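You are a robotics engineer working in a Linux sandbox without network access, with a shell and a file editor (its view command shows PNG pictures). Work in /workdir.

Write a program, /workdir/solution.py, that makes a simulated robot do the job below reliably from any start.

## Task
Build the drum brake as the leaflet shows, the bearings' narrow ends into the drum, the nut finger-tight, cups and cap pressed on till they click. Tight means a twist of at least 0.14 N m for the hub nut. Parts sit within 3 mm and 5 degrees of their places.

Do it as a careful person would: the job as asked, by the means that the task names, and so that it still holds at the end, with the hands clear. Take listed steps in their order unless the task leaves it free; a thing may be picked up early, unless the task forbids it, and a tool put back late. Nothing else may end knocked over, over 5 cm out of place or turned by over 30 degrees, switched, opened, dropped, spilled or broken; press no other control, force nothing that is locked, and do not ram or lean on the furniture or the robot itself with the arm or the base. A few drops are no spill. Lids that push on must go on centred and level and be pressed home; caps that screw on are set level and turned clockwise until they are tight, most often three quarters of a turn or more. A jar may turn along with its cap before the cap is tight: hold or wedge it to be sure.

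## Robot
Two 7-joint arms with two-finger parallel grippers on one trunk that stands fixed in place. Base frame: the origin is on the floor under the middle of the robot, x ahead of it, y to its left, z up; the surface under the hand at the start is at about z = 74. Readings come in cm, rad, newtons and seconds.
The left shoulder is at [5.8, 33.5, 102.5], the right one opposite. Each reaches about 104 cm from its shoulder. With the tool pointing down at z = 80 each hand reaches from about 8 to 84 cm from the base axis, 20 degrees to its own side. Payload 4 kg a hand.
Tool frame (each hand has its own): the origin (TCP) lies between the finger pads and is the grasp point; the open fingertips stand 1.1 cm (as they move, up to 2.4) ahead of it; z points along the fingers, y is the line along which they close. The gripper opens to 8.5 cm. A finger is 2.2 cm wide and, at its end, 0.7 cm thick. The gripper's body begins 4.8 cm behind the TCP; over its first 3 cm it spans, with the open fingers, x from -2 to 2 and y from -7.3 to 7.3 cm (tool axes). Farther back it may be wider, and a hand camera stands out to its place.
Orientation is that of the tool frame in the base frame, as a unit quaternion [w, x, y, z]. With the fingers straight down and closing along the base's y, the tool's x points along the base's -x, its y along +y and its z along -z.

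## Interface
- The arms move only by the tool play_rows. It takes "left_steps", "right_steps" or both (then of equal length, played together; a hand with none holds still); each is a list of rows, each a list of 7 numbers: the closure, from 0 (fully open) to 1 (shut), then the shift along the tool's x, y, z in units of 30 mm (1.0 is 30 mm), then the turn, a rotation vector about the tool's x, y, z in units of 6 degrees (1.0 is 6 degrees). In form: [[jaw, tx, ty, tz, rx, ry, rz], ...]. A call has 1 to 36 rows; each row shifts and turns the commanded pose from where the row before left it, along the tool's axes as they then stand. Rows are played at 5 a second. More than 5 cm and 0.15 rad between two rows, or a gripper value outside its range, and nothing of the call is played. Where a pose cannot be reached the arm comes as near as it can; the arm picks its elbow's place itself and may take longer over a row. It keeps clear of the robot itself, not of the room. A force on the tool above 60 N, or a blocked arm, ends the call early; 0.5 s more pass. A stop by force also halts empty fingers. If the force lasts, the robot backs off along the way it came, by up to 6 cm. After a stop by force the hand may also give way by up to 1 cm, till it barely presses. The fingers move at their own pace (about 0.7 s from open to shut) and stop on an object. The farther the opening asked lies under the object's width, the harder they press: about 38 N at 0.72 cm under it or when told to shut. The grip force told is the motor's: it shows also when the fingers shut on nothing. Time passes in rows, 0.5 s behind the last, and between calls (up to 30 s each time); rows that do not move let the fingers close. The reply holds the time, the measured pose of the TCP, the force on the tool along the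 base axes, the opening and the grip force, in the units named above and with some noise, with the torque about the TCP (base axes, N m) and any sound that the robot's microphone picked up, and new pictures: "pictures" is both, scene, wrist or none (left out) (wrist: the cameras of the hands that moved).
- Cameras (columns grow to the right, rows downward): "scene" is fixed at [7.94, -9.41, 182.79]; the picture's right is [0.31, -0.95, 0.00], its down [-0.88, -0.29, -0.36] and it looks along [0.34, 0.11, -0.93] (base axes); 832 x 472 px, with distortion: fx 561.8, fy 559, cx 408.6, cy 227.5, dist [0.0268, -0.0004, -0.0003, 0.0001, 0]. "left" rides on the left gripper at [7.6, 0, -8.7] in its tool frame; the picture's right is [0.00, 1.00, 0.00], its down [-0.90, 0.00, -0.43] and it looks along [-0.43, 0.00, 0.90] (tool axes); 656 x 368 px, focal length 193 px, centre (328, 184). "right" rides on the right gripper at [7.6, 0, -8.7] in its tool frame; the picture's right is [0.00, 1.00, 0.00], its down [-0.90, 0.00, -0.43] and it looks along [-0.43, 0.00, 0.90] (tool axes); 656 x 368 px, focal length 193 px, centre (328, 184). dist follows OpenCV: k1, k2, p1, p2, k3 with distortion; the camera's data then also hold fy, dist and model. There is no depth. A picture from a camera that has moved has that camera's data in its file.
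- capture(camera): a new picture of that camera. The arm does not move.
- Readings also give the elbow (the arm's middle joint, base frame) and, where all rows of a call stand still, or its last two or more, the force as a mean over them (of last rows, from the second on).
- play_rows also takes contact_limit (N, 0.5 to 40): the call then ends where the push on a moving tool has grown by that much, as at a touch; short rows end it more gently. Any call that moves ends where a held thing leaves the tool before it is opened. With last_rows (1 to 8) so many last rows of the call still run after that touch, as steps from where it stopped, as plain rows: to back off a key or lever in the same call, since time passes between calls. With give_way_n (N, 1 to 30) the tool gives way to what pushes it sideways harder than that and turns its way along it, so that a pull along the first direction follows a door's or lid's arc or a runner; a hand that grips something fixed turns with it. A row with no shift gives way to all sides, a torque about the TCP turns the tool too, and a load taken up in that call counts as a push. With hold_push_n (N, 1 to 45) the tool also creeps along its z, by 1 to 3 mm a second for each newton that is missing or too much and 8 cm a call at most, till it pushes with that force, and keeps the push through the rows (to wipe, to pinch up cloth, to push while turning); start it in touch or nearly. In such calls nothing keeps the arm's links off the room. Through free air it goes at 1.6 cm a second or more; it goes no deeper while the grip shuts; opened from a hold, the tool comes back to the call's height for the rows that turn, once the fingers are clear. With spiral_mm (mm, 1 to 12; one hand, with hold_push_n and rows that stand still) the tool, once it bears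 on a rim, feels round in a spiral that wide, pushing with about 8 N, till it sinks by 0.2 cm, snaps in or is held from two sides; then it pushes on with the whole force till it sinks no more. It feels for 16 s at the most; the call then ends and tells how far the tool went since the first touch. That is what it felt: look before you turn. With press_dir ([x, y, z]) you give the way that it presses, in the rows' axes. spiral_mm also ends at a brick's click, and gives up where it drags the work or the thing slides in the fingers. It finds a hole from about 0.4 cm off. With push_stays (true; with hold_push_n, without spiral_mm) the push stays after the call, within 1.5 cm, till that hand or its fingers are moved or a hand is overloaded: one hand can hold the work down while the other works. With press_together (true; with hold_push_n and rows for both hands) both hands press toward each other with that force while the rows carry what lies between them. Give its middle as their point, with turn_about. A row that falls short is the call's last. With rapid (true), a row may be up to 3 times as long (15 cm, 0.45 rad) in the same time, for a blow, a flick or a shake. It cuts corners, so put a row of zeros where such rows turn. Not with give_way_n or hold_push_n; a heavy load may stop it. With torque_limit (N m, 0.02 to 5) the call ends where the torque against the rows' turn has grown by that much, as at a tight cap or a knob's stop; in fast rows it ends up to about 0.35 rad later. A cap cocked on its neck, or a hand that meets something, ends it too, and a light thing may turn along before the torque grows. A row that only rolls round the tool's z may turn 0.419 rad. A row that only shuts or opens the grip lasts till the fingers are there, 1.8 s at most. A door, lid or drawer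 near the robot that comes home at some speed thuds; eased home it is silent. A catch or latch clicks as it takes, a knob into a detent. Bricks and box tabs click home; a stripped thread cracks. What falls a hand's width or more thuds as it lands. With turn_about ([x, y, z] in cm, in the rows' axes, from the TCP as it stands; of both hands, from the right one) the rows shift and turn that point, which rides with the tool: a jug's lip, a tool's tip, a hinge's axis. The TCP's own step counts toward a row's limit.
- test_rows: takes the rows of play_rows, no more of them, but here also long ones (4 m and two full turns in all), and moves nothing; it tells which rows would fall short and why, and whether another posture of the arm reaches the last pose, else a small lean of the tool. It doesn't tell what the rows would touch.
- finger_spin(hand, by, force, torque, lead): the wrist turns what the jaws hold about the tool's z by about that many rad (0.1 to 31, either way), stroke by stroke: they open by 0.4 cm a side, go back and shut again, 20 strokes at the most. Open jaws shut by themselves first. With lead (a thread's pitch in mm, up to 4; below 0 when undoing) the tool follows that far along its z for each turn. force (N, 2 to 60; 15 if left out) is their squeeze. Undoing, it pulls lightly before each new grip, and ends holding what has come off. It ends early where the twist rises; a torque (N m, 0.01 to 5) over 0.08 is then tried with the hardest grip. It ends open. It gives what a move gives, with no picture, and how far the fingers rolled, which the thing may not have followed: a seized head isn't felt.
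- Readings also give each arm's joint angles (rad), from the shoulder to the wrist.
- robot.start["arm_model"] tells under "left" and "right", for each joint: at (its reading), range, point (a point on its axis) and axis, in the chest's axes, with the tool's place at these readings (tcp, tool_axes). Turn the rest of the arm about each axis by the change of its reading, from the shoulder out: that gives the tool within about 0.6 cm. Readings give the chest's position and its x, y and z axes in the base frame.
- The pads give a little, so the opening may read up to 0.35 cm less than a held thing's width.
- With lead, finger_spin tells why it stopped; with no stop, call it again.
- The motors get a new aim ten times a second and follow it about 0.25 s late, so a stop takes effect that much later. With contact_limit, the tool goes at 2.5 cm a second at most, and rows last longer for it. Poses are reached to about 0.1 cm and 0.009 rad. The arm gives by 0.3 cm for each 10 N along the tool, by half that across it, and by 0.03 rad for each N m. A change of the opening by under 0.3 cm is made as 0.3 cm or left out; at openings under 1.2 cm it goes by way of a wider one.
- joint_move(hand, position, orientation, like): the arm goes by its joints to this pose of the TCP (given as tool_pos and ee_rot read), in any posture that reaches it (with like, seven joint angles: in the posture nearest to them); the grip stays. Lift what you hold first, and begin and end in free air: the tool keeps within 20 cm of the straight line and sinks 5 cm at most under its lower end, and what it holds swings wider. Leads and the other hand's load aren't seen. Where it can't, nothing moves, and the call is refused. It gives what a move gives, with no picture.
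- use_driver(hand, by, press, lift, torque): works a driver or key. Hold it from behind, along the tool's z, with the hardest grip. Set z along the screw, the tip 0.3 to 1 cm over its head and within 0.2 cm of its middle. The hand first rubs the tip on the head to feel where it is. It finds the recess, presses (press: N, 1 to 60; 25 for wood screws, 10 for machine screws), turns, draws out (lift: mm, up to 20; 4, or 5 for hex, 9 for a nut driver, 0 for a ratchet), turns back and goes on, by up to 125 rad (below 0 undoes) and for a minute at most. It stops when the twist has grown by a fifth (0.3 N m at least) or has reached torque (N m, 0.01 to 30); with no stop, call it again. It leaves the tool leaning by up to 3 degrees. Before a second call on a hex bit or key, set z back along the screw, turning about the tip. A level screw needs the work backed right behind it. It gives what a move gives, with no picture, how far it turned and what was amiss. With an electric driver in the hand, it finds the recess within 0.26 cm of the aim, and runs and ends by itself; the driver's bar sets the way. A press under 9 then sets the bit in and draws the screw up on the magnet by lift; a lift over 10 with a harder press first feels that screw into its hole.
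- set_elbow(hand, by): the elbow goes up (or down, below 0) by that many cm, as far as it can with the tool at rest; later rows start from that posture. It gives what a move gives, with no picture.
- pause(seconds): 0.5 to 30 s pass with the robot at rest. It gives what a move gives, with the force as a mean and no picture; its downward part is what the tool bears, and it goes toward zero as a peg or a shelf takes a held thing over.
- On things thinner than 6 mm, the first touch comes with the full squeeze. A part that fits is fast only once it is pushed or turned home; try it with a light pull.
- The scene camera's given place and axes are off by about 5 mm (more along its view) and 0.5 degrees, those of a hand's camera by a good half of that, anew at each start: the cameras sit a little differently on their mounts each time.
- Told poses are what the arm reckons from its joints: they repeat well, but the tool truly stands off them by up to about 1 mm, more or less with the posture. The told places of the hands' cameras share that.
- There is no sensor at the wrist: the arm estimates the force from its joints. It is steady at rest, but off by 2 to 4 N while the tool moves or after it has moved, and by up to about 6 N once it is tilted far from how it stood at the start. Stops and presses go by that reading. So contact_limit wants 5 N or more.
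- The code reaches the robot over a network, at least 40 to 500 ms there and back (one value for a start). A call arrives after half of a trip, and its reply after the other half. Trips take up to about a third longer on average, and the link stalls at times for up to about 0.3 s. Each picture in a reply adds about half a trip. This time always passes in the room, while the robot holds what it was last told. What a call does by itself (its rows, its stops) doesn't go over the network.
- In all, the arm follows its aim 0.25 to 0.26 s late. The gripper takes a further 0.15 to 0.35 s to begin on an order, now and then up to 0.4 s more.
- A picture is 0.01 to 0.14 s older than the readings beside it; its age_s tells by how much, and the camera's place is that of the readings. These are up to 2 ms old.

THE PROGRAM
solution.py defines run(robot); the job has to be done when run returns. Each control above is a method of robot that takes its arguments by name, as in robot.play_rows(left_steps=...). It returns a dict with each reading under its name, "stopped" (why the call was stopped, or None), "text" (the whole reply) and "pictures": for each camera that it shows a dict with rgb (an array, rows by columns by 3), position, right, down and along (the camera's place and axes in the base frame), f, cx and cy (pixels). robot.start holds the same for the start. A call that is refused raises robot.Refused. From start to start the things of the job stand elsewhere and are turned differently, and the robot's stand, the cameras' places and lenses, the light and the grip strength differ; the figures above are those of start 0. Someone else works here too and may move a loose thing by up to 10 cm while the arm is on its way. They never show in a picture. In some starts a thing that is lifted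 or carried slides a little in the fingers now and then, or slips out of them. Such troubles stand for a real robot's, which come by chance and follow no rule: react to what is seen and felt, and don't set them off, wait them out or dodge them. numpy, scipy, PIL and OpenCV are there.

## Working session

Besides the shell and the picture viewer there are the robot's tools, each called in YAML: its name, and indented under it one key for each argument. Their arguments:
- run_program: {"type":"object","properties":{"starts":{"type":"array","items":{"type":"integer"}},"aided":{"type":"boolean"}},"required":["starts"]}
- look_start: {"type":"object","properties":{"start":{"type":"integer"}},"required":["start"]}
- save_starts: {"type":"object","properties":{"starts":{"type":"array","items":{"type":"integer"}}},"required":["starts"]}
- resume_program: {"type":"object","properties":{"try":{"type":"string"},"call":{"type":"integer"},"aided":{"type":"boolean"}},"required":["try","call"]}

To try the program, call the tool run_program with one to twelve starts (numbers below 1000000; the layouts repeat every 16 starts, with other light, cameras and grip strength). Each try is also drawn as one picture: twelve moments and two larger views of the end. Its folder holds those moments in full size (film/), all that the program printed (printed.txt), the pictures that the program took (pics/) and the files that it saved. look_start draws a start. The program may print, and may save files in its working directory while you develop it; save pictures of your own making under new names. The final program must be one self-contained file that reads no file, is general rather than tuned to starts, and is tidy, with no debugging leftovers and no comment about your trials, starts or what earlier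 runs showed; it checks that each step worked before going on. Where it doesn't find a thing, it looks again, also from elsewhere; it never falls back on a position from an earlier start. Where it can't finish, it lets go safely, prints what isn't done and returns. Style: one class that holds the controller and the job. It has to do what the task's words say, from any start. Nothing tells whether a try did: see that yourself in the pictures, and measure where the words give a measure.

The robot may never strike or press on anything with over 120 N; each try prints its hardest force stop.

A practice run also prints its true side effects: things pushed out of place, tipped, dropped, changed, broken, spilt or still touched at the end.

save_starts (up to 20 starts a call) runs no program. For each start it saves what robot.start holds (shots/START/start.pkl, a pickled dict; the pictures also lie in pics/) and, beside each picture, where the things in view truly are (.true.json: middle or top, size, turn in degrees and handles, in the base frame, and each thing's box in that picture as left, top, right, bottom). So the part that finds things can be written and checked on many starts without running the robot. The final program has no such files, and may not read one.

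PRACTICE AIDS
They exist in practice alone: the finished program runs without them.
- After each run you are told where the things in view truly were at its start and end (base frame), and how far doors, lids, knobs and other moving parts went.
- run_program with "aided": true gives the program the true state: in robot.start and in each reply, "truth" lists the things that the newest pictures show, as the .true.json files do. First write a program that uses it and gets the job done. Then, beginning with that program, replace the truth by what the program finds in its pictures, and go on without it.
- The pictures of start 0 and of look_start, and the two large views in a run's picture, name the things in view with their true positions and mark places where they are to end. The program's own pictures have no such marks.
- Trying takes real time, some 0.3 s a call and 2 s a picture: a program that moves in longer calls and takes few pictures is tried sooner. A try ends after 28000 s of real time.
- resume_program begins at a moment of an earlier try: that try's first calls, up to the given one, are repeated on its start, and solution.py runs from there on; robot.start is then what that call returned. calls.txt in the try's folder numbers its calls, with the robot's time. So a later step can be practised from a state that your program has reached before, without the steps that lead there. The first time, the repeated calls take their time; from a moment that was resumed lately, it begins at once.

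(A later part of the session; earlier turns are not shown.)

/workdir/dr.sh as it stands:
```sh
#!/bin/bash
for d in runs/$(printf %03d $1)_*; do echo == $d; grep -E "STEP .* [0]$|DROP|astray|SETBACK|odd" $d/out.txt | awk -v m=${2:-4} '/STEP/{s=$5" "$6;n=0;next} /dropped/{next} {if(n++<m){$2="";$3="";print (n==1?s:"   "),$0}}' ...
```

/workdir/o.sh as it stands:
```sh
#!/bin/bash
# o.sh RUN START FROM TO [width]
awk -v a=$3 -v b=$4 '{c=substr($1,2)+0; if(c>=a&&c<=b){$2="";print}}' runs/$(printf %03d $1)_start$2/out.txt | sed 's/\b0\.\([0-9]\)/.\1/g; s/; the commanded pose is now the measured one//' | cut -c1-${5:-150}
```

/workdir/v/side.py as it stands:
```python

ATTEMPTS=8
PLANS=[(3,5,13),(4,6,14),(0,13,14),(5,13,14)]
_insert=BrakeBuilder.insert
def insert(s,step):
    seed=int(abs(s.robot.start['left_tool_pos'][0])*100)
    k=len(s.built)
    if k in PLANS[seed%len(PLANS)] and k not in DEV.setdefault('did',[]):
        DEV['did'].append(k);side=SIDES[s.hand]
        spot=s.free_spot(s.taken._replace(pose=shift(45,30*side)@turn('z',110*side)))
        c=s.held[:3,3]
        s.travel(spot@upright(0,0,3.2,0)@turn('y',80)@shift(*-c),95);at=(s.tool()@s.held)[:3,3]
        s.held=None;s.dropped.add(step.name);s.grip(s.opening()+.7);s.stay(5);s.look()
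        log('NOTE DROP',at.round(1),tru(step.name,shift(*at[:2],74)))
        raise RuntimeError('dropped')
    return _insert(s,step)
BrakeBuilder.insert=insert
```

```bash
cd /workdir; ./dr.sh 37 9 | cut -c1-95 | sed 's/it has to be laid.*/relay/; s/DROP \[[^]]*\]/DROP/'; ./o.sh 37 69 66 110 150 | grep -v -E "STEP|odd"
```

```text
== runs/037_start64
wheel cylinder c53   DROP TRUE [41.4, 39.6] foot 73.9 yaw 19.0 tilt 85
    c70   odd wheel cylinder [41.4 39.6 75.2] 85
    c73   SETBACK it is no longer where it was
    c88   odd wheel cylinder [38.4 45.8 75.2] 85
    c113   SETBACK relay
    c136   SETBACK it has slid in the fingers
hold-down spring c213   SETBACK it has slid in the fingers
spring cup c298   SETBACK relay
drum 0 c418   SETBACK the arm fell short
    c442   SETBACK the arm fell short
nut 0 c574   SETBACK it slipped out of the fingers
cap 0 c632   DROP TRUE [44.6, -32.4] foot 73.5 yaw -20.0 tilt 90
    c649   odd grease cap [44.7 -32.5 76.7] 90
    c674   SETBACK relay
== runs/037_start65
hold-down spring c128   DROP TRUE [40.0, 33.6] foot 73.8 yaw -19.0 tilt 90
    c145   odd hold-down spring [40.0 33.6 74.7] 90
    c155   SETBACK relay
spring cup c224   DROP
    c275   SETBACK the arm fell short
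    c290   odd spring cup [54.0 -4.0 82.2] 180
cap 0 c525   DROP TRUE [44.2, -32.1] foot 72.9 yaw -20.0 tilt 90
    c542   odd spring cup [54.0 -4.0 82.2] 180
    c542   odd grease cap [44.2 -32.1 76.8] 90
    c567   SETBACK relay
== runs/037_start66
wheel cylinder c40   SETBACK it is no longer where it was
    c71   DROP TRUE [45.3, 38.9] foot 73.9 yaw 20.0 tilt 85
    c88   odd wheel cylinder [45.3 38.9 75.2] 85
    c113   SETBACK relay
drum 0 c357   SETBACK the arm fell short
    c381   SETBACK the arm fell short
nut 0 c513   DROP TRUE [43.9, -32.7] foot 74.0 yaw 79.0 tilt 180
    c530   odd hub nut [43.9 -32.7 74.6] 180
cap 0 c574   DROP TRUE [43.0, -35.7] foot 73.8 yaw -8.0 tilt 169
    c591   odd hub nut [54.0 3.0 86.9] 180
    c591   odd grease cap [42.8 -36.1 75.9] 180
    c616   SETBACK relay
== runs/037_start67
hold-down spring c112   DROP TRUE [43.4, 32.5] foot 73.7 yaw 50.0 tilt 90
    c129   odd hold-down spring [43.4 32.5 74.7] 90
    c139   SETBACK relay
spring cup c199   DROP TRUE [48.8, -30.1] foot 74.0 yaw -163.0 tilt 180
    c216   odd spring cup [48.8 -30.1 74.4] 180
nut 0 c469   DROP
== runs/037_start68
shoe 0 c67   SETBACK it slipped out of the fingers
hold-down spring c155   DROP
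spring cup c236   DROP
    c290   SETBACK the arm fell short
    c305   odd hold-down spring [54.0 -4.1 81.3] 180
    c305   odd spring cup [53.8 -4.6 82.6] 134
    c315   astray 0.08 [57.64 6.72 80.66] tilt 0.0 fall
    c315   SETBACK it is not to be seen
    c330   odd hold-down spring [54.0 -4.1 81.3] 180
    c330   odd spring cup [53.8 -4.6 82.6] 134
    c333   SETBACK it is no longer where it was
== runs/037_start69
wheel cylinder c49   SETBACK it slipped out of the fingers
    c64   odd wheel cylinder [37.4 -18.7 75.2] 85
    c89   SETBACK relay
    c94   SETBACK the arm fell short
    c99   SETBACK the arm fell short
    c104   SETBACK it slipped out of the fingers
    c121   odd wheel cylinder [47.3 30.5 75.2] 85
    c146   SETBACK it slipped out of the fingers
    c161   odd wheel cylinder [46.3 -23.6 75.2] 85
c67  t168 NOTE lies [1.60 108.70]
c67  t168 inspect 1.00 .61 239 moved [-.01 -.02 -.17] TRUE [37.4, -18.7] foot 73.9 yaw -45.0 tilt 85 [37.46 -18.70 -135.03]
c67  t168 grasp right .00 yaw -135.03 lean .00
c70  t177 inspect .00 .67 295 moved [-.04 .01 -.18] TRUE [37.4, -18.7] foot 73.9 yaw -45.0 tilt 85 [37.49 -18.69 -135.22]
c72  t181 gripped F[-.70 .50 .60] gap 5.33
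c74  t184 hold .64 .00 [-.02 .01 .01 .14 .47 -.10] TRUE [37.4, -18.8] foot 74.8 yaw -45.0 tilt 85 [-.04 .01 .01 .13 .64 -.14] at [37.47 -18.73 74.97] 
c75  t189 NOTE no swing right
c77  t197 hold .51 .04 [-.05 -.01 -.09 -.32 -.95 .30] TRUE [41.9, .1] foot 96.8 yaw -180.0 tilt 39 [.07 -.00 -.24 -.24 -1.52 .20] at [41.95 .69 98.12]
c82  t210 NOTE met [-.04 -.00 .05] F[-.60 .70 -.20] gap 3.55
c88  t229 NOTE no swing left
c89  t234 SETBACK it has to be laid down in the open for a proper hold
c91  t236 NOTE unwind [-2.74 -.34 -2.09 1.59 -.30 1.38 2.78]
c92  t239 NOTE no swing left
c94  t248 >> [left hand out of reach, approached as far as the arm can: row 25 (row 25: joint 3, 7 at its end (1 is at the shoulder); short by 2.0 cm 
c94  t248 SETBACK the arm fell short
c96  t250 NOTE unwind [-2.26 -.47 -3.04 1.44 -.04 1.23 3.07]
c97  t252 NOTE no swing left
c99  t264 >> [left hand out of reach, approached as far as the arm can: row 25 (row 25: joint 3, 7 at its end (1 is at the shoulder); short by 2.0 cm 
c99  t264 SETBACK the arm fell short
c101  t266 NOTE unwind [-2.26 -.48 -3.04 1.43 -.04 1.23 3.07]
c102  t268 NOTE no swing left
c104  t276 >> [heard: thud stopped in row 5 (left hand): the held thing left the tool]
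c104  t276 SETBACK it slipped out of the fingers
c106  t278 NOTE unwind [-2.56 -.26 -2.15 1.68 -.22 1.32 2.78]
```

```bash
cd /workdir; ./o.sh 37 64 405 419 260 | grep -v "drum \["; ./o.sh 37 64 438 442 260; ./o.sh 37 66 352 357 260; echo; ./o.sh 37 65 255 297 110; echo;  ./o.sh 37 68 268 291 110; ./o.sh 37 67 228 245 90
```

```text
c405  t863 press [-.02 .02] .06 [-1.10 -1.40 28.20] 2.52
c406  t864 press [-.02 .01] .06 [-1.00 -.70 33.50] 2.48
c407  t865 press [-.02 .01] .06 [-2.80 -1.70 39.50] 2.48
c407  t865 pressed .06 39.50 False
c408  t867 >> [stopped in row 5 (right hand): the held thing left the tool]
c410  t871 RESULT .65 [-.03 -.02 .09 .58 -.88 -.00] TRUE [54.0, 3.0] foot 80.2 yaw -45.0 tilt 1
c410  t871 STEP drum 0
c412  t879 inspect 1.00 .78 464 moved [-.05 -.04 -.13] TRUE [55.9, -21.2] foot 74.0 yaw -87.0 tilt 0 [55.92 -21.25 3.52]
c414  t887 >> [left hand out of reach, approached as far as the arm can: row 4 (row 4: the arm would meet the other arm; short by 2.4 cm and .07 rad)]
c418  t893 >> [left hand out of reach, approached as far as the arm can: row 1 (row 1: the arm would meet the other arm; short by 3.4 cm and .0 rad)]
c418  t893 SETBACK the arm fell short
c418  t893 STEP drum 1
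c442  t965 SETBACK the arm fell short
c442  t965 STEP drum 2
c353  t691 >> [left hand out of reach, approached as far as the arm can: row 5 (row 5: the arm would meet the other arm; short by 1.5 cm and .0 rad)]
c357  t696 >> [left hand out of reach, approached as far as the arm can: row 1 (row 1: the arm would meet the other arm; short by 4.1 cm and .0 rad)]
c357  t696 SETBACK the arm fell short
c357  t696 STEP drum 1

c255  t524 hold .61 .01 [.00 .00 .01 .25 -.01 -.00] TRUE [54.0, -4.0] foot 83.8 yaw 173.0 tilt 180 [.00 .04 -.
c257  t528 lowered [.00 .05 .05 -.10 -.24 -.11] F[.90 1.30 .50] gap 1.77
c264  t538 press [.04 -.08] .00 [1.00 -1.70 3.20] .00
c265  t539 press [.05 -.08] .00 [-1.90 .80 9.10] .00
c266  t540 press [.06 -.09] .00 [-1.30 1.10 13.80] .00
c267  t542 press [.06 -.09] .00 [-3.30 2.70 20.10] .00
c268  t543 press [.06 -.09] -.01 [-4.10 3.10 25.60] .00
c269  t544 press [.04 -.08] -.01 [-3.90 2.00 30.30] .00
c270  t545 press [.03 -.07] -.01 [-3.30 2.30 35.40] .00
c271  t546 press [.03 -.07] -.01 [-3.80 2.60 40.90] .00
c272  t547 press [.02 -.07] -.01 [-3.80 3.60 46.50] .00
c273  t548 press [-.00 -.06] -.01 [-3.20 2.50 51.30] .00
c273  t548 pressed -.01 51.30 False
c275  t552 SETBACK the arm fell short
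c275  t552 STEP spring cup 2
c290  t579 SURVEY missing [spring cup]
c290  t579 NOTE odd spring cup [54.00 -4.00 82.20] 180
c294  t601 RESULT .80 [-.01 .03 .07 -.18 -.06 .00] TRUE [54.0, -4.0] foot 81.8 yaw 171.0 tilt 180
c294  t601 NOTE guide True

c269  t574 hold .60 -.06 [-.00 .14 .02 -.11 -.02 .00] [.01 .03 .22 .54 -.07 .00] at [54.02 -3.85 83.82] F[1.10
c271  t579 lowered [.02 .05 .29 .13 -.19 .31] F[1.00 1.70 8.50] gap 1.68
c278  t588 press [.04 -.05] .81 [-1.30 1.80 -.40] .00
c279  t589 press [.01 -.06] .78 [-1.30 1.80 4.20] .00
c280  t590 press [-.00 -.05] .77 [-1.70 1.90 9.60] .00
c281  t592 press [.01 -.09] .74 [-1.50 1.00 14.50] .00
c282  t592 press [-.00 -.08] .73 [-2.50 1.70 20.50] .00
c283  t594 press [-.01 -.08] .73 [-3.30 2.10 24.30] .00
c284  t595 press [-.02 -.07] .72 [-3.20 2.80 29.80] .00
c285  t596 press [-.03 -.07] .71 [-3.50 2.90 35.10] .00
c286  t597 press [-.04 -.09] .70 [-3.90 2.80 40.80] .00
c287  t598 press [-.06 -.08] .69 [-3.70 2.50 45.20] .00
c288  t599 press [-.08 -.08] .68 [-4.60 2.80 50.50] .00
c288  t599 NOTE unpressed .68 50.50 False
c290  t602 SETBACK the arm fell short
c290  t602 STEP spring cup 2
c229  t494 hold .68 .00 [.00 -.01 .01 .37 .03 -.00] TRUE [53.9, 10.0] foot 83.7 yaw 4.0 ti
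c231  t498 lowered [.02 -.04 .13 -.02 .05 .06] F[-1.10 .00 1.80] gap 1.8
c238  t509 press [.04 -.01] .17 [-1.70 -.20 2.00] .00
c239  t510 press [.05 -.01] .15 [-2.00 .70 7.50] .00
c240  t511 press [.05 -.00] .14 [-2.60 .90 13.30] .00
c241  t512 >> [heard: snap]
c241  t512 press [.03 .04] .06 [-4.90 1.90 17.00] .00
c241  t512 pressed .06 17.00 True
c244  t516 RESULT .72 [.03 -.01 .08 .68 .05 -.00] TRUE [54.0, 10.0] foot 81.9 yaw 5.0 tilt
c244  t516 STEP spring cup 0
c244  t516 grasp right .15 yaw -50.00 lean .00
```

```bash
cd /workdir && wc -l src/*.py && cat mk.sh && cat src/c_robot.py | sed -n 1,520p
```

```text
  455 src/a_core.py
  347 src/b_parts.py
  758 src/c_robot.py
   50 src/z_dev.py
 1610 total
#!/bin/bash
# mk.sh dev | final
cd /workdir
if [ "$1" = final ]; then cat src/[a-y]_*.py | grep -v '^ *#D ' > solution.py
else cat src/[a-z]_*.py $2 | sed -E 's/^( *)#D /\1/' > solution.py; fi
python3 -m py_compile solution.py && wc -l solution.py


# ---------------------------------------------------------------- the robot and its job

OPEN = 8.5
SLACK = 1.3  # how much wider than a part the fingers open for it
FAST, GENTLE = 4.5, 2.4  # the length of a row with empty and with full hands
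TOUCH, FIRM = 7.0, 48.0
NUT_TORQUE, NUT_LEAD = 0.3, 1.5  # N m and mm
LOST = "the held thing left the tool"
ATTEMPTS, REPEATS = 12, 3  # for a whole step and for a single move in it
SHOULDER, ELBOW = 1, 3  # their places among the joints
POSTURE = [-0.4, 0.4, -0.4, 1.6, 0.1, 1.3, 2.3]  # joint angles (rad) from which either arm can reach all its work
PARKING = {hand: upright(43, 45 * side, 101, 60 * side) for hand, side in SIDES.items()}

# The x, y and yaw from which the left hand searches the table, round by round. The right hand's are the mirror image.
SURVEYS = [
    [(58, 22, 0), (38, 14, 0), (39, 36, 22)],
    [(62, 30, 60), (40, 10, 30), (42, 38, 45)],
    [(58, 18, 120), (40, 18, 90), (46, 32, 20)]]

# tool: the hand's pose as it grips. width and gap: what the fingers span and how wide they open for it.
# proper: whether it is more than a makeshift.
Grasp = namedtuple("Grasp", "hand part tool width gap proper")


class BrakeBuilder:
    """Drives the robot through the leaflet's steps. A step that does not work raises RuntimeError."""

    def __init__(self, robot):
        self.robot = robot
        self.readings = dict(robot.start)
        self.hand = "left"
        self.aim = {hand: self.tool(hand) for hand in SIDES}
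        self.gap = dict.fromkeys(SIDES, OPEN)
        self.mount = {}
        for hand in SIDES:
            picture = robot.start["pictures"][hand]
            axes = Rotation.from_matrix(np.transpose([picture[key] for key in ("right", "down", "along")]))
            self.mount[hand] = inverse(self.aim[hand]) @ nudge([*picture["position"], *axes.as_rotvec()])
        self.plates = {}
        self.loose = []
        self.built = []
        self.held = None
        self.taken = None
        self.balked = []
        self.dropped = set()
        self.clicked = False
        self.surveys = cycle(SURVEYS)

    # ------------------------------------------------------------ moving

    @property
    def plate(self):
        """The plate's pose as the working hand reckons it."""
        return self.plates[self.hand]

    @property
    def table(self):
        return self.plate[2, 3] - PLATE_HEIGHT

    def tool(self, hand=None):
        hand = hand or self.hand
        w, x, y, z = self.readings[hand + "_ee_rot"]
        return nudge([*self.readings[hand + "_tool_pos"], *Rotation.from_quat([x, y, z, w]).as_rotvec()])

    def force(self):
        return np.array(self.readings[self.hand + "_wrist_force"])

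    def opening(self):
        return self.readings[self.hand + "_finger_gap"]

    def note(self, reply, hands):
        """Takes in a reply and draws the hands' aims toward their readings: a little for noise, else all the way."""
        self.readings.update(reply)
        self.clicked |= "snap" in reply["text"] or "click" in reply["text"]
        for hand in hands:
            error = inverse(self.aim[hand]) @ self.tool(hand)
            error = np.array([*error[:3, 3], *rotvec(error)])
            noise = np.abs(error) < np.repeat([0.15, 0.015], 3)
            self.aim[hand] = self.aim[hand] @ nudge(np.where(noise, 0.3 * error, error))
        if self.held is not None and LOST in (reply["stopped"] or ""):
            self.held = None
            self.dropped.add(self.taken.name)
            raise RuntimeError("it slipped out of the fingers")
        return reply["stopped"]

    def play(self, routes, **options):
        """Takes each hand along its route; gives the reason if the robot stopped on the way."""
        for first in range(0, max(map(len, routes.values())), 36):
            for hand, poses in routes.items():
                poses = [self.aim[hand]] + poses[first:first + 36]
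                changes = [inverse(before) @ after for before, after in zip(poses, poses[1:])]
                options[hand + "_steps"] = np.array([
                    [1 - self.gap[hand] / OPEN, *change[:3, 3] / 3, *np.degrees(rotvec(change)) / 6]
                    for change in changes]).tolist()
            reply = self.robot.play_rows(**options)
            self.aim.update({hand: poses[first:first + 36][-1] for hand, poses in routes.items()})
            if self.note(reply, routes):
                return reply["stopped"]
        return None

    def stay(self, rows=1, **options):
        return self.play({self.hand: [self.aim[self.hand]] * rows}, **options)

    def go(self, *legs, **options):
        return self.play({self.hand: route(self.aim[self.hand], *legs)}, **options)

    def move(self, *legs):
        """Goes along the legs through free air. Coming off a part that the fingers only pressed on is no setback."""
        goal = legs[-1][0]
        stopped = self.go(*legs)
        if stopped and LOST in stopped:
            stopped = self.go(*legs)
        if not stopped and 0.5 < distance(self.tool(), goal) < 2.5:
            stopped = self.go((goal, 0.5))
        if stopped or distance(self.tool(), goal) > 1 or angle_between(self.tool(), goal) > 8:
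            raise RuntimeError(stopped or "the arm fell short")

    def lower(self, *legs):
        """Goes along the legs till something is touched; tells whether it was."""
        return bool(self.go(*legs, contact_limit=TOUCH))

    def raised(self, height):
        return shift(z=height) @ self.aim[self.hand]

    def grip(self, gap):
        self.gap[self.hand] = float(np.clip(gap, 0, OPEN))
        self.stay()
        self.stay()
        return self.opening()

    def travel(self, goal, height=None, around=False):
        """Goes up, across at the height or more and down to the goal: over the spindle, unless told to go around it."""
        start = self.aim[self.hand]
        height = height or self.plate[2, 3] + SPINDLE_TOP + 4.5
        up, over = (shift(z=max(height - pose[2, 3], 0)) @ pose for pose in (start, goal))
        way = np.linspace(*((*pose[:3, 3], wrist_yaw(self.hand, pose)) for pose in (up, over)), 4)[1:3]
        if around:
            way[:, :2] = curve(up, over, self.plate)
        across = [upright(x, y, z, yaw - wrist_yaw(self.hand, upright(x, y, z, 0))) for x, y, z, yaw in way]
        self.move(*((pose, FAST if self.held is None else GENTLE) for pose in (up, *across, over, goal)))

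    def park(self):
        self.travel(PARKING[self.hand], PARKING[self.hand][2, 3])

    def swing(self, goal):
        """Goes to the goal by the joints, into a posture that leaves them room; failing that, by rows."""
        x, y, z, w = Rotation.from_matrix(goal[:3, :3]).as_quat().tolist()
        try:
            reply = self.robot.joint_move(hand=self.hand, position=goal[:3, 3].tolist(), orientation=[w, x, y, z],
                                          like=POSTURE)
        except self.robot.Refused:
            #D log("NOTE no swing", self.hand)
            self.travel(goal)
        else:
            if self.note(reply, [self.hand]):
                raise RuntimeError(reply["stopped"])

    def unwind(self):
        """Swings the arm back to its parking place if it has wound itself up or the hand lies on its side."""
        low, high = np.transpose(self.robot.start["arm_model"][self.hand]["range"])
        joints = np.array(self.readings[self.hand + "_joint angles"])
        margins = np.delete(np.minimum(joints - low, high - joints), ELBOW)
        if margins.min() < 0.04 or joints[SHOULDER] < 0 or tilt_of(self.tool()) < 120:
            #D log("NOTE unwind", joints)
            self.go((self.raised(12) @ turn("z", wrist_yaw(self.hand, self.tool()) / 3), 1.5))
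            self.swing(PARKING[self.hand])

    def use(self, hand):
        if hand != self.hand:
            self.park()
            self.hand = hand

    # ------------------------------------------------------------ seeing

    def view_of(self, hand):
        picture, tool = self.readings["pictures"][hand], self.tool(hand)
        image = cv2.GaussianBlur(np.asarray(picture["rgb"], np.float32), (0, 0), 0.5)
        fingers = placed(tool, gripper_solids(self.readings[hand + "_finger_gap"], 0.08))
        centre = np.array([picture["cx"], picture["cy"]]) - 0.5
        return View(image, grain_of(image), tool, tool @ self.mount[hand], picture["f"], centre, fingers)

    def look(self):
        self.stay(pictures="wrist")
        return self.view_of(self.hand)

    def look_over(self, place, yaw):
        """The view from above this place on the plate."""
        self.gap[self.hand] = OPEN
        self.travel(upright(*apply(self.plate, (*place[:2, 3], SPINDLE_TOP + 4.5)), yaw * SIDES[self.hand]))
        return self.look()

    def fitted(self):
        """The models of the parts that are in their places."""
        return [solid for step in self.built for solid in placed(self.plate @ step.seat, KINDS[step.name].solids)]

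    def brake(self):
        return placed(self.plate, PLATE + STAND) + self.fitted()

    def find_plate(self):
        """Finds the plate from high up, over other parts of the table if need be."""
        for x, y in ((45, 10), (55, 25), (55, -10), (35, 0)):
            self.travel(upright(x, y, 102, 0), 102)
            view = self.look()
            plate = sweep(view, PLATE[:2], [shift(x, y, TABLE + PLATE_HEIGHT)], 22, 0.25)[1]
            score, plate = sweep(view, PLATE, [plate @ turn("z", yaw) for yaw in range(0, 360, 3)], 0.8, 0.16)
            #D log("plate", score, six(plate))
            if score > SEEN:
                return plate
        raise RuntimeError("the backing plate is not to be seen")

    def calibrate(self, plate):
        """Finds how the camera sits on the working hand, and the plate's pose, from views all round the spindle."""
        views = []
        for yaw, height in ((60, 18), (180, 13), (120, 13), (90, 13), (0, 13)):
            self.travel(upright(*plate[:2, 3], plate[2, 3] + height, yaw * SIDES[self.hand]), plate[2, 3] + 13)
            views.append(self.look())
        pads = pad_solids(self.opening())
        mean = views[-1]._replace(grain=np.mean([view.grain for view in views], 0), screens=[])
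        trials = [shift(z=z) @ mean.tool for z in np.linspace(-1.1, 1.1, 23)]
        mount = inverse(sweep(mean, pads, trials, 1.1, 0.05)[1]) @ mean.camera
        views = [view._replace(camera=view.tool @ mount) for view in views]
        plate = sweep(views[-1], PLATE, [plate @ turn("z", yaw) for yaw in range(-6, 7)], 1.5, 0.08)[1]

        def sights(view, index):
            def shown(v, pose):
                return view.camera @ inverse(view.camera @ nudge(v[:6])) @ pose
            return [(view._replace(screens=[]), pads, lambda v: shown(v, view.tool)),
                    (view, PLATE, lambda v: shown(v, shift(*v[index:index + 3]) @ plate @ nudge(v[6:12])))]

        spread = [0.3] * 3 + [0.01] * 3 + [0.5] * 3 + [1e-5, 1e-5, 0.05] + [0.03] * 3 * len(views)
        values = fit([sight for k, view in enumerate(views) for sight in sights(view, 12 + 3 * k)],
                     spread, (4, 3, 2, 1.5, 1.5))
        mount, plate = mount @ nudge(values[:6]), plate @ nudge(values[6:12])
        score = support([view._replace(camera=view.tool @ mount) for view in views], PLATE, plate)
        #D log("calibrated", self.hand, score, six(mount), six(plate))
        if score < SEEN:
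            raise RuntimeError("the views of the plate do not agree")
        self.mount[self.hand], self.plates[self.hand] = mount, plate

    def set_up(self):
        for hand in ("right", "left"):
            self.hand = hand
            self.swing(PARKING[hand])
        self.calibrate(self.find_plate())
        self.use("right")
        self.calibrate(self.plates["left"])

    def survey(self):
        """Finds the loose parts from both sides of the plate, from other places each time."""
        views, stations = [], next(self.surveys)
        for hand in sorted(SIDES, key=lambda hand: hand != self.hand):
            self.use(hand)
            self.gap[hand] = OPEN
            for x, y, yaw in stations:
                self.travel(upright(x, y * SIDES[hand], 95, yaw * SIDES[hand]))
                views.append(screened(self.look(), self.brake()))
        names = [step.name for step in STEPS[len(self.built):]]
        self.loose = find_parts(views, names, self.table, [grasp.part.pose for grasp in self.balked], self.dropped)
        #D dev_survey(self, names)

    def search_brake(self, name):
        """Looks for a dropped part on the brake's level faces."""
        views = [screened(self.look_over(shift(), yaw), self.brake()) for yaw in (190, 110, 30)]
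        built = [step.name for step in self.built]
        levels = [DRUM_TOP] if "drum" in built else [0, WEB_TOP] if "shoe" in built else [0]
        self.loose[:0] = find_astray(views, name, [self.plate @ shift(z=level) for level in levels])

    # ------------------------------------------------------------ picking up

    def is_missing(self, name):
        """Whether the table holds fewer parts of this name than are still to be fitted. Searches it if it seems so."""
        needed = sum(step.name == name for step in STEPS[len(self.built):])
        if sum(part.name == name for part in self.loose) < needed:
            self.survey()
        return sum(part.name == name for part in self.loose) < needed

    def claim(self, name):
        """Takes a part off the list of loose ones."""
        for index, part in enumerate(self.loose):
            if part.name == name:
                return self.loose.pop(index)
        raise RuntimeError("it is not to be seen")

    def obstacles(self):
        parts = [placed(part.pose, part.kind.solids + part.rest) for part in self.loose]
        return sum(parts, self.brake())

    def choose_grasp(self, step, part, hands):
        """The grasp that leaves the hand the most room and its camera a sight of the part."""
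        kind, obstacles = part.kind, self.obstacles()
        points = surface_points(obstacles)

        def cost(grasp):
            hand, tool = grasp.hand, grasp.tool
            across, yaw = -SIDES[hand] * (tool[1, 3] + 4), wrist_yaw(hand, tool)
            if across > 24 or abs(yaw) > WRIST_RANGE or tool[0, 2] < -0.2 or is_covered(tool, grasp.gap, obstacles):
                return np.inf
            strain = max(across, 0) / 8 + max(abs(yaw) - 110, 0) / 10 + 8 * (1 + tool[2, 2]) + 30 * abs(tool[2, 1])
            swing = abs(yaw - wrist_yaw(hand, self.aim[hand])) / 100
            blind = hidden(apply(part.pose, [(0, 0, 0.5)]), (tool @ self.mount[hand])[:3, 3], obstacles)[0]
            shallow = bool(part.rest) and tool[2, 3] - tip_reach(grasp.width) > part.pose[2, 3] + 2 * GRAZE
            balks = sum(other.hand == hand and distance(other.tool, tool) < 1 and angle_between(other.tool, tool) < 18
                        for other in self.balked)
            return (crowding(tool, grasp.gap, points) + strain + swing
                    + 6 * blind + 6 * shallow + 8 * balks + 11 * (not grasp.proper))

        proper, makeshift = [], []
        for hand, yaw in product(hands, range(0, 360, kind.period or 10)):
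            alike = turned(part, yaw)
            if kind.fall:
                holds = [hold_at(*kind.fall.first) @ turn("z", flip) for flip in (0, 180)]
            else:
                lowest = -REST_HEIGHT if part.rest and yaw % 180 == 90 else GRAZE
                holds = fitting_holds(step, hand, self.plate @ step.seat, lowest)
            proper += [Grasp(hand, alike, alike.pose @ hold, kind.width, kind.width + SLACK, True) for hold in holds]
            makeshift += [Grasp(hand, alike, alike.pose @ hold, width, width + SLACK, False)
                          for hold, width in makeshift_holds(step, kind)]
        grasp = min(proper, key=cost)
        if cost(grasp) > 11:
            grasp = min([grasp] + makeshift, key=cost)
        if cost(grasp) > 100:
            grasp = min((other._replace(gap=other.width + 0.4 * SLACK) for other in proper + makeshift), key=cost)
        #D log("  grasp" if grasp.proper else "NOTE makeshift", grasp.hand, cost(grasp), "yaw", yaw_of(grasp.tool), "lean", 180 - tilt_of(grasp.tool))
        if cost(grasp) > 100:
            raise RuntimeError("no hand can get at it")
        return grasp

    def inspect(self, part, radius):
        """The part as a look at its place shows it. Where little of that is in sight, it is taken to be there."""
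        view = screened(self.look(), self.obstacles())
        dropped = radius and part.name in self.dropped
        found = settle_dropped(view, part, radius) if dropped else settle([view], part, radius)
        score = support([view], found.kind.solids, found.pose)
        #D log("  inspect", radius, score, len(visible_edges(view, part.kind.solids, part.pose)), "moved", six(inverse(part.pose) @ found.pose)[[0, 1, 5]], tru(part.name, found.pose), six(found.pose)[[0, 1, 5]])
        if score > SEEN + 0.1 * radius:
            return found
        if len(visible_edges(view, part.kind.solids, part.pose)) < 30:
            return part
        raise RuntimeError("it is no longer where it was")

    def pick(self, step, part):
        """Goes to the part, looks at it again on the way down, grips it and lifts it."""
        grasp = self.choose_grasp(step, part, SIDES)
        try:
            self.use(grasp.hand)
            for _ in range(REPEATS):
                self.gap[self.hand] = grasp.gap
                self.travel(grasp.tool @ shift(z=-4))
                part = self.inspect(part, 1.0)
                grasp = self.choose_grasp(step, part, [self.hand])
                if angle_between(grasp.tool, self.tool()) < 15 and self.gap[self.hand] == grasp.gap:
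                    break
            self.move((grasp.tool @ shift(z=-3.5), 2))
            touched = self.lower((grasp.tool @ shift(z=-0.6), 0.5), (grasp.tool, 0.3))
            if touched and distance(self.tool(), grasp.tool) > 0.15:
                raise RuntimeError("the fingers met something on their way down")
            part = self.inspect(grasp.part, 0.0)
            if abs(self.grip(grasp.width - 1) - grasp.width) > 0.3:
                #D log("  missed", feel(self))
                self.grip(grasp.gap)
                raise RuntimeError("the grip missed it")
        except RuntimeError:
            self.balked.append(grasp)
            raise
        #D log("  gripped", feel(self))
        self.held, self.taken = inverse(self.tool()) @ part.pose, part
        self.lift()
        if part.kind.fall and part.kind.fall.second:
            self.turn_over()
        elif part.kind.fall:
            self.tip_up()
        if part.kind.fall or not grasp.proper:
            self.taken = self.taken._replace(rest=[])
            raise RuntimeError("it has to be laid down in the open for a proper hold")

    def lift(self):
        """Raises the held part a little, clear of the plate's rim, and makes sure that it has come along."""
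        opening = self.opening()
        points = apply(self.taken.pose, surface_points(self.taken.kind.solids)) - self.plate[:3, 3]
        nearest = min(points[:, :2], key=np.linalg.norm)
        radius = np.linalg.norm(nearest)
        away = nearest / radius * max(0, PLATE_RADIUS + 0.8 - radius) * (points[:, 2].max() < 0)
        self.move((self.raised(0.6), 0.3), (shift(*away) @ self.raised(1.0), 0.5))
        if self.opening() < opening - 0.3:
            raise RuntimeError("it slid to the fingertips")
        self.check_hold()

    def check_hold(self, slide=0.19):
        """Measures how the part sits in the fingers and makes sure that it has not slid too far; gives the view."""
        kind, view = self.taken.kind, self.look()
        views, expected = [screened(view, self.brake())], view.tool @ self.held
        score, pose = locate(views, kind, expected, (0.1, 0.1, 0.04, 1, 1, 1))
        other = sweep(views[0], kind.solids, [expected], 1.3, 0.05, view.tool[:3, [0, 2]].T)[1]
        other_score, other = locate(views, kind, other, (0.2, 0.2, 0.2, 1, 2, 2))
        #D log("  hold", score, other_score - score, six(inverse(expected) @ pose), tru(self.taken.name, pose), six(inverse(expected) @ other), "at", pose[:3, 3], feel(self))
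        if other_score > max(score, SEEN) + 0.1:
            score, pose = other_score, other
        if score > FAINT:
            self.held = inverse(view.tool) @ pose
        if score <= FAINT or distance(pose, expected) > slide or angle_between(pose, expected) > 6:
            raise RuntimeError("it has slid in the fingers")
        return screened(view, placed(pose, kind.solids))

    def turn_over(self):
        """Passes a part that had fallen over to the other hand, which takes it the right way up."""
        part, fall = self.taken, self.taken.kind.fall
        keeper, other = sorted(SIDES, key=lambda hand: hand != self.hand)
        hold, width = hold_at(*fall.second), fall.second[1]
        offer = offering(keeper, self.held @ fall.lie @ hold)
        self.park()
        try:
            self.swing(offer)
            self.check_hold(slide=1)
            pose = self.plates[other] @ inverse(self.plate) @ self.tool() @ self.held @ fall.lie
            goal = max(pose @ hold, pose @ hold @ turn("z", 180), key=lambda tool: tool[0, 0] + tool[2, 0])
            self.hand = other
            self.grip(width + SLACK)
            self.swing(goal @ shift(z=-14))
            self.move((goal @ shift(z=-4), 2))
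            self.lower((goal, 0.4))
            #D log("NOTE met", six(inverse(goal) @ self.tool())[:3], feel(self))
            if distance(self.tool(), goal) > 0.4 or abs(self.grip(width - 1) - width) > 0.3:
                raise RuntimeError("the other hand missed it")
            self.held, self.taken = inverse(self.tool()) @ pose, part._replace(kind=KINDS[part.name])
            keeper, other = other, keeper
        finally:
            self.hand = other
            self.grip(self.opening() + SLACK)
            self.go((self.aim[other] @ shift(z=-4), 1), (self.aim[other] @ shift(z=-14), 3))
            self.swing(PARKING[other])
            self.hand = keeper
            self.swing(PARKING[keeper])

    def tip_up(self):
        """Has a small part that lay on its side put down with a leaning tool, so that it settles on its face."""
        part, side = self.taken, SIDES[self.hand]
        middle = apply(self.held, (0, 0, part.kind.fall.lie[2, 3]))
        self.held = shift(*middle) @ inverse(upright(0, 0, 1.2, 0) @ turn("y", 55))
        self.taken = Part(part.name, KINDS[part.name], shift(45, 30 * side) @ turn("z", 110 * side), [])

    def free_spot(self, part):
        """The pose on the table, near the part's, at which it has room for a hand all round it."""
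        obstacles = self.obstacles()
        tree = cKDTree(surface_points(obstacles)[:, :2])
        level = shift(z=self.table) @ turn("z", yaw_of(part.pose))
        outline = apply(level, surface_points(part.kind.solids))[::5, :2]
        spots = np.array([(x, y * SIDES[self.hand], 0) for x in range(34, 66) for y in range(-6, 42)], float)
        spots = spots[~hidden(apply(shift(z=self.table + 0.1), spots), self.plate[:3, 3] + (0, 0, 500), obstacles)]
        room = tree.query(spots[:, None, :2] + outline)[0].min(1)
        merit = np.minimum(room, 4) - 0.05 * np.linalg.norm(spots[:, :2] - part.pose[:2, 3], axis=1)
        return shift(*spots[merit.argmax()]) @ level

    def put_down(self):
        """Lays the held part back on its rest, or else on a free spot of the table."""
        part = self.taken if self.taken.rest else self.taken._replace(pose=self.free_spot(self.taken))
        self.travel(self.holding(part.pose, 2.5), self.plate[2, 3] + SPINDLE_TOP + 6)
        self.lower((self.holding(part.pose, -0.3), 0.2))
        #D log("  put down", six(part.pose)[:3], self.height_over(part.pose), feel(self))
        self.release()
        self.loose.insert(0, part)

    # ------------------------------------------------------------ putting in place

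    def holding(self, pose, height=0.0):
        """The tool's pose that has the held part at this height over the pose."""
        return shift(z=height) @ pose @ inverse(self.held)

    def height_over(self, seat):
        return (inverse(seat) @ self.tool() @ self.held)[2, 3]

    def release(self):
        self.held = None
        self.grip(self.opening() + 0.75)
        self.move((self.raised(1), 0.5), (self.raised(3.5), 1.5))

    def insert(self, step):
        """Brings the held part over its seat, lines it up by sight, lowers it by feel and lets go; gives its pose."""
        seat = self.plate @ step.seat
        around = step.name in TINY
        height = self.holding(seat, (PIN_TOP if around else SPINDLE_TOP) + 1.2 - step.seat[2, 3])[2, 3]
        self.move((self.raised(height - self.tool()[2, 3]), GENTLE))
        self.check_hold()
        self.travel(self.holding(seat, step.entry + 1.2), height, around)
        view = screened(self.check_hold(), self.fitted())
        seat = refine([view], PLATE, self.plate, (0.06, 0.06, 0.04, 0, 0, 0.1)) @ step.seat
        self.move((self.holding(seat, step.entry + 0.4), 1))
        lowest, highest = step.drop
        self.clicked = False
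        self.lower((self.holding(seat, step.entry - 0.4), 0.1),
                   (self.holding(seat, min(step.entry - 0.45, lowest + 0.5)), 0.3), (self.holding(seat, lowest), 0.1))
        #D log("  lowered", six(inverse(seat) @ self.tool() @ self.held), feel(self))
        if self.height_over(seat) > highest:
            self.stay(5, hold_push_n=8, spiral_mm=3)
            #D log("  spiral", six(inverse(seat) @ self.tool() @ self.held), feel(self))
            if self.height_over(seat) > highest:
                raise RuntimeError("it does not go onto its seat")
        pose = self.tool() @ self.held
        self.release()
        return pose

    def press(self, step, yaw):
        """Presses the part from above with the fingertips; tells whether it went home."""
        gap, top = PRESSES[step.name]
        home = shift(z=top + tip_reach(gap)) @ upright(*(self.plate @ step.seat)[:3, 3], yaw)
        clear = shift(z=min(step.entry, 3.6) + 0.8) @ home
        self.move((clear, 1.5))
        self.grip(gap)
        rest = self.force()
        self.lower((shift(z=-0.2) @ home, 0.2))
        heights = [np.inf, np.inf]
        for _ in range(25):
            force, height = self.force() - rest, self.tool()[2, 3] - home[2, 3]
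            #D log("  press", six(inverse(self.plate @ step.seat) @ self.tool())[:2], height, force, self.opening())
            solid = -0.2 < height < 0.25 and heights[-2] - height < 0.1
            done = self.clicked or solid and force[2] > FIRM if step.name in CLICKING else solid
            heights.append(height)
            if done or force[2] > FIRM or height < -0.4 or self.go((shift(*0.03 * force[:2]) @ self.raised(-0.4), 0.3)):
                break
```

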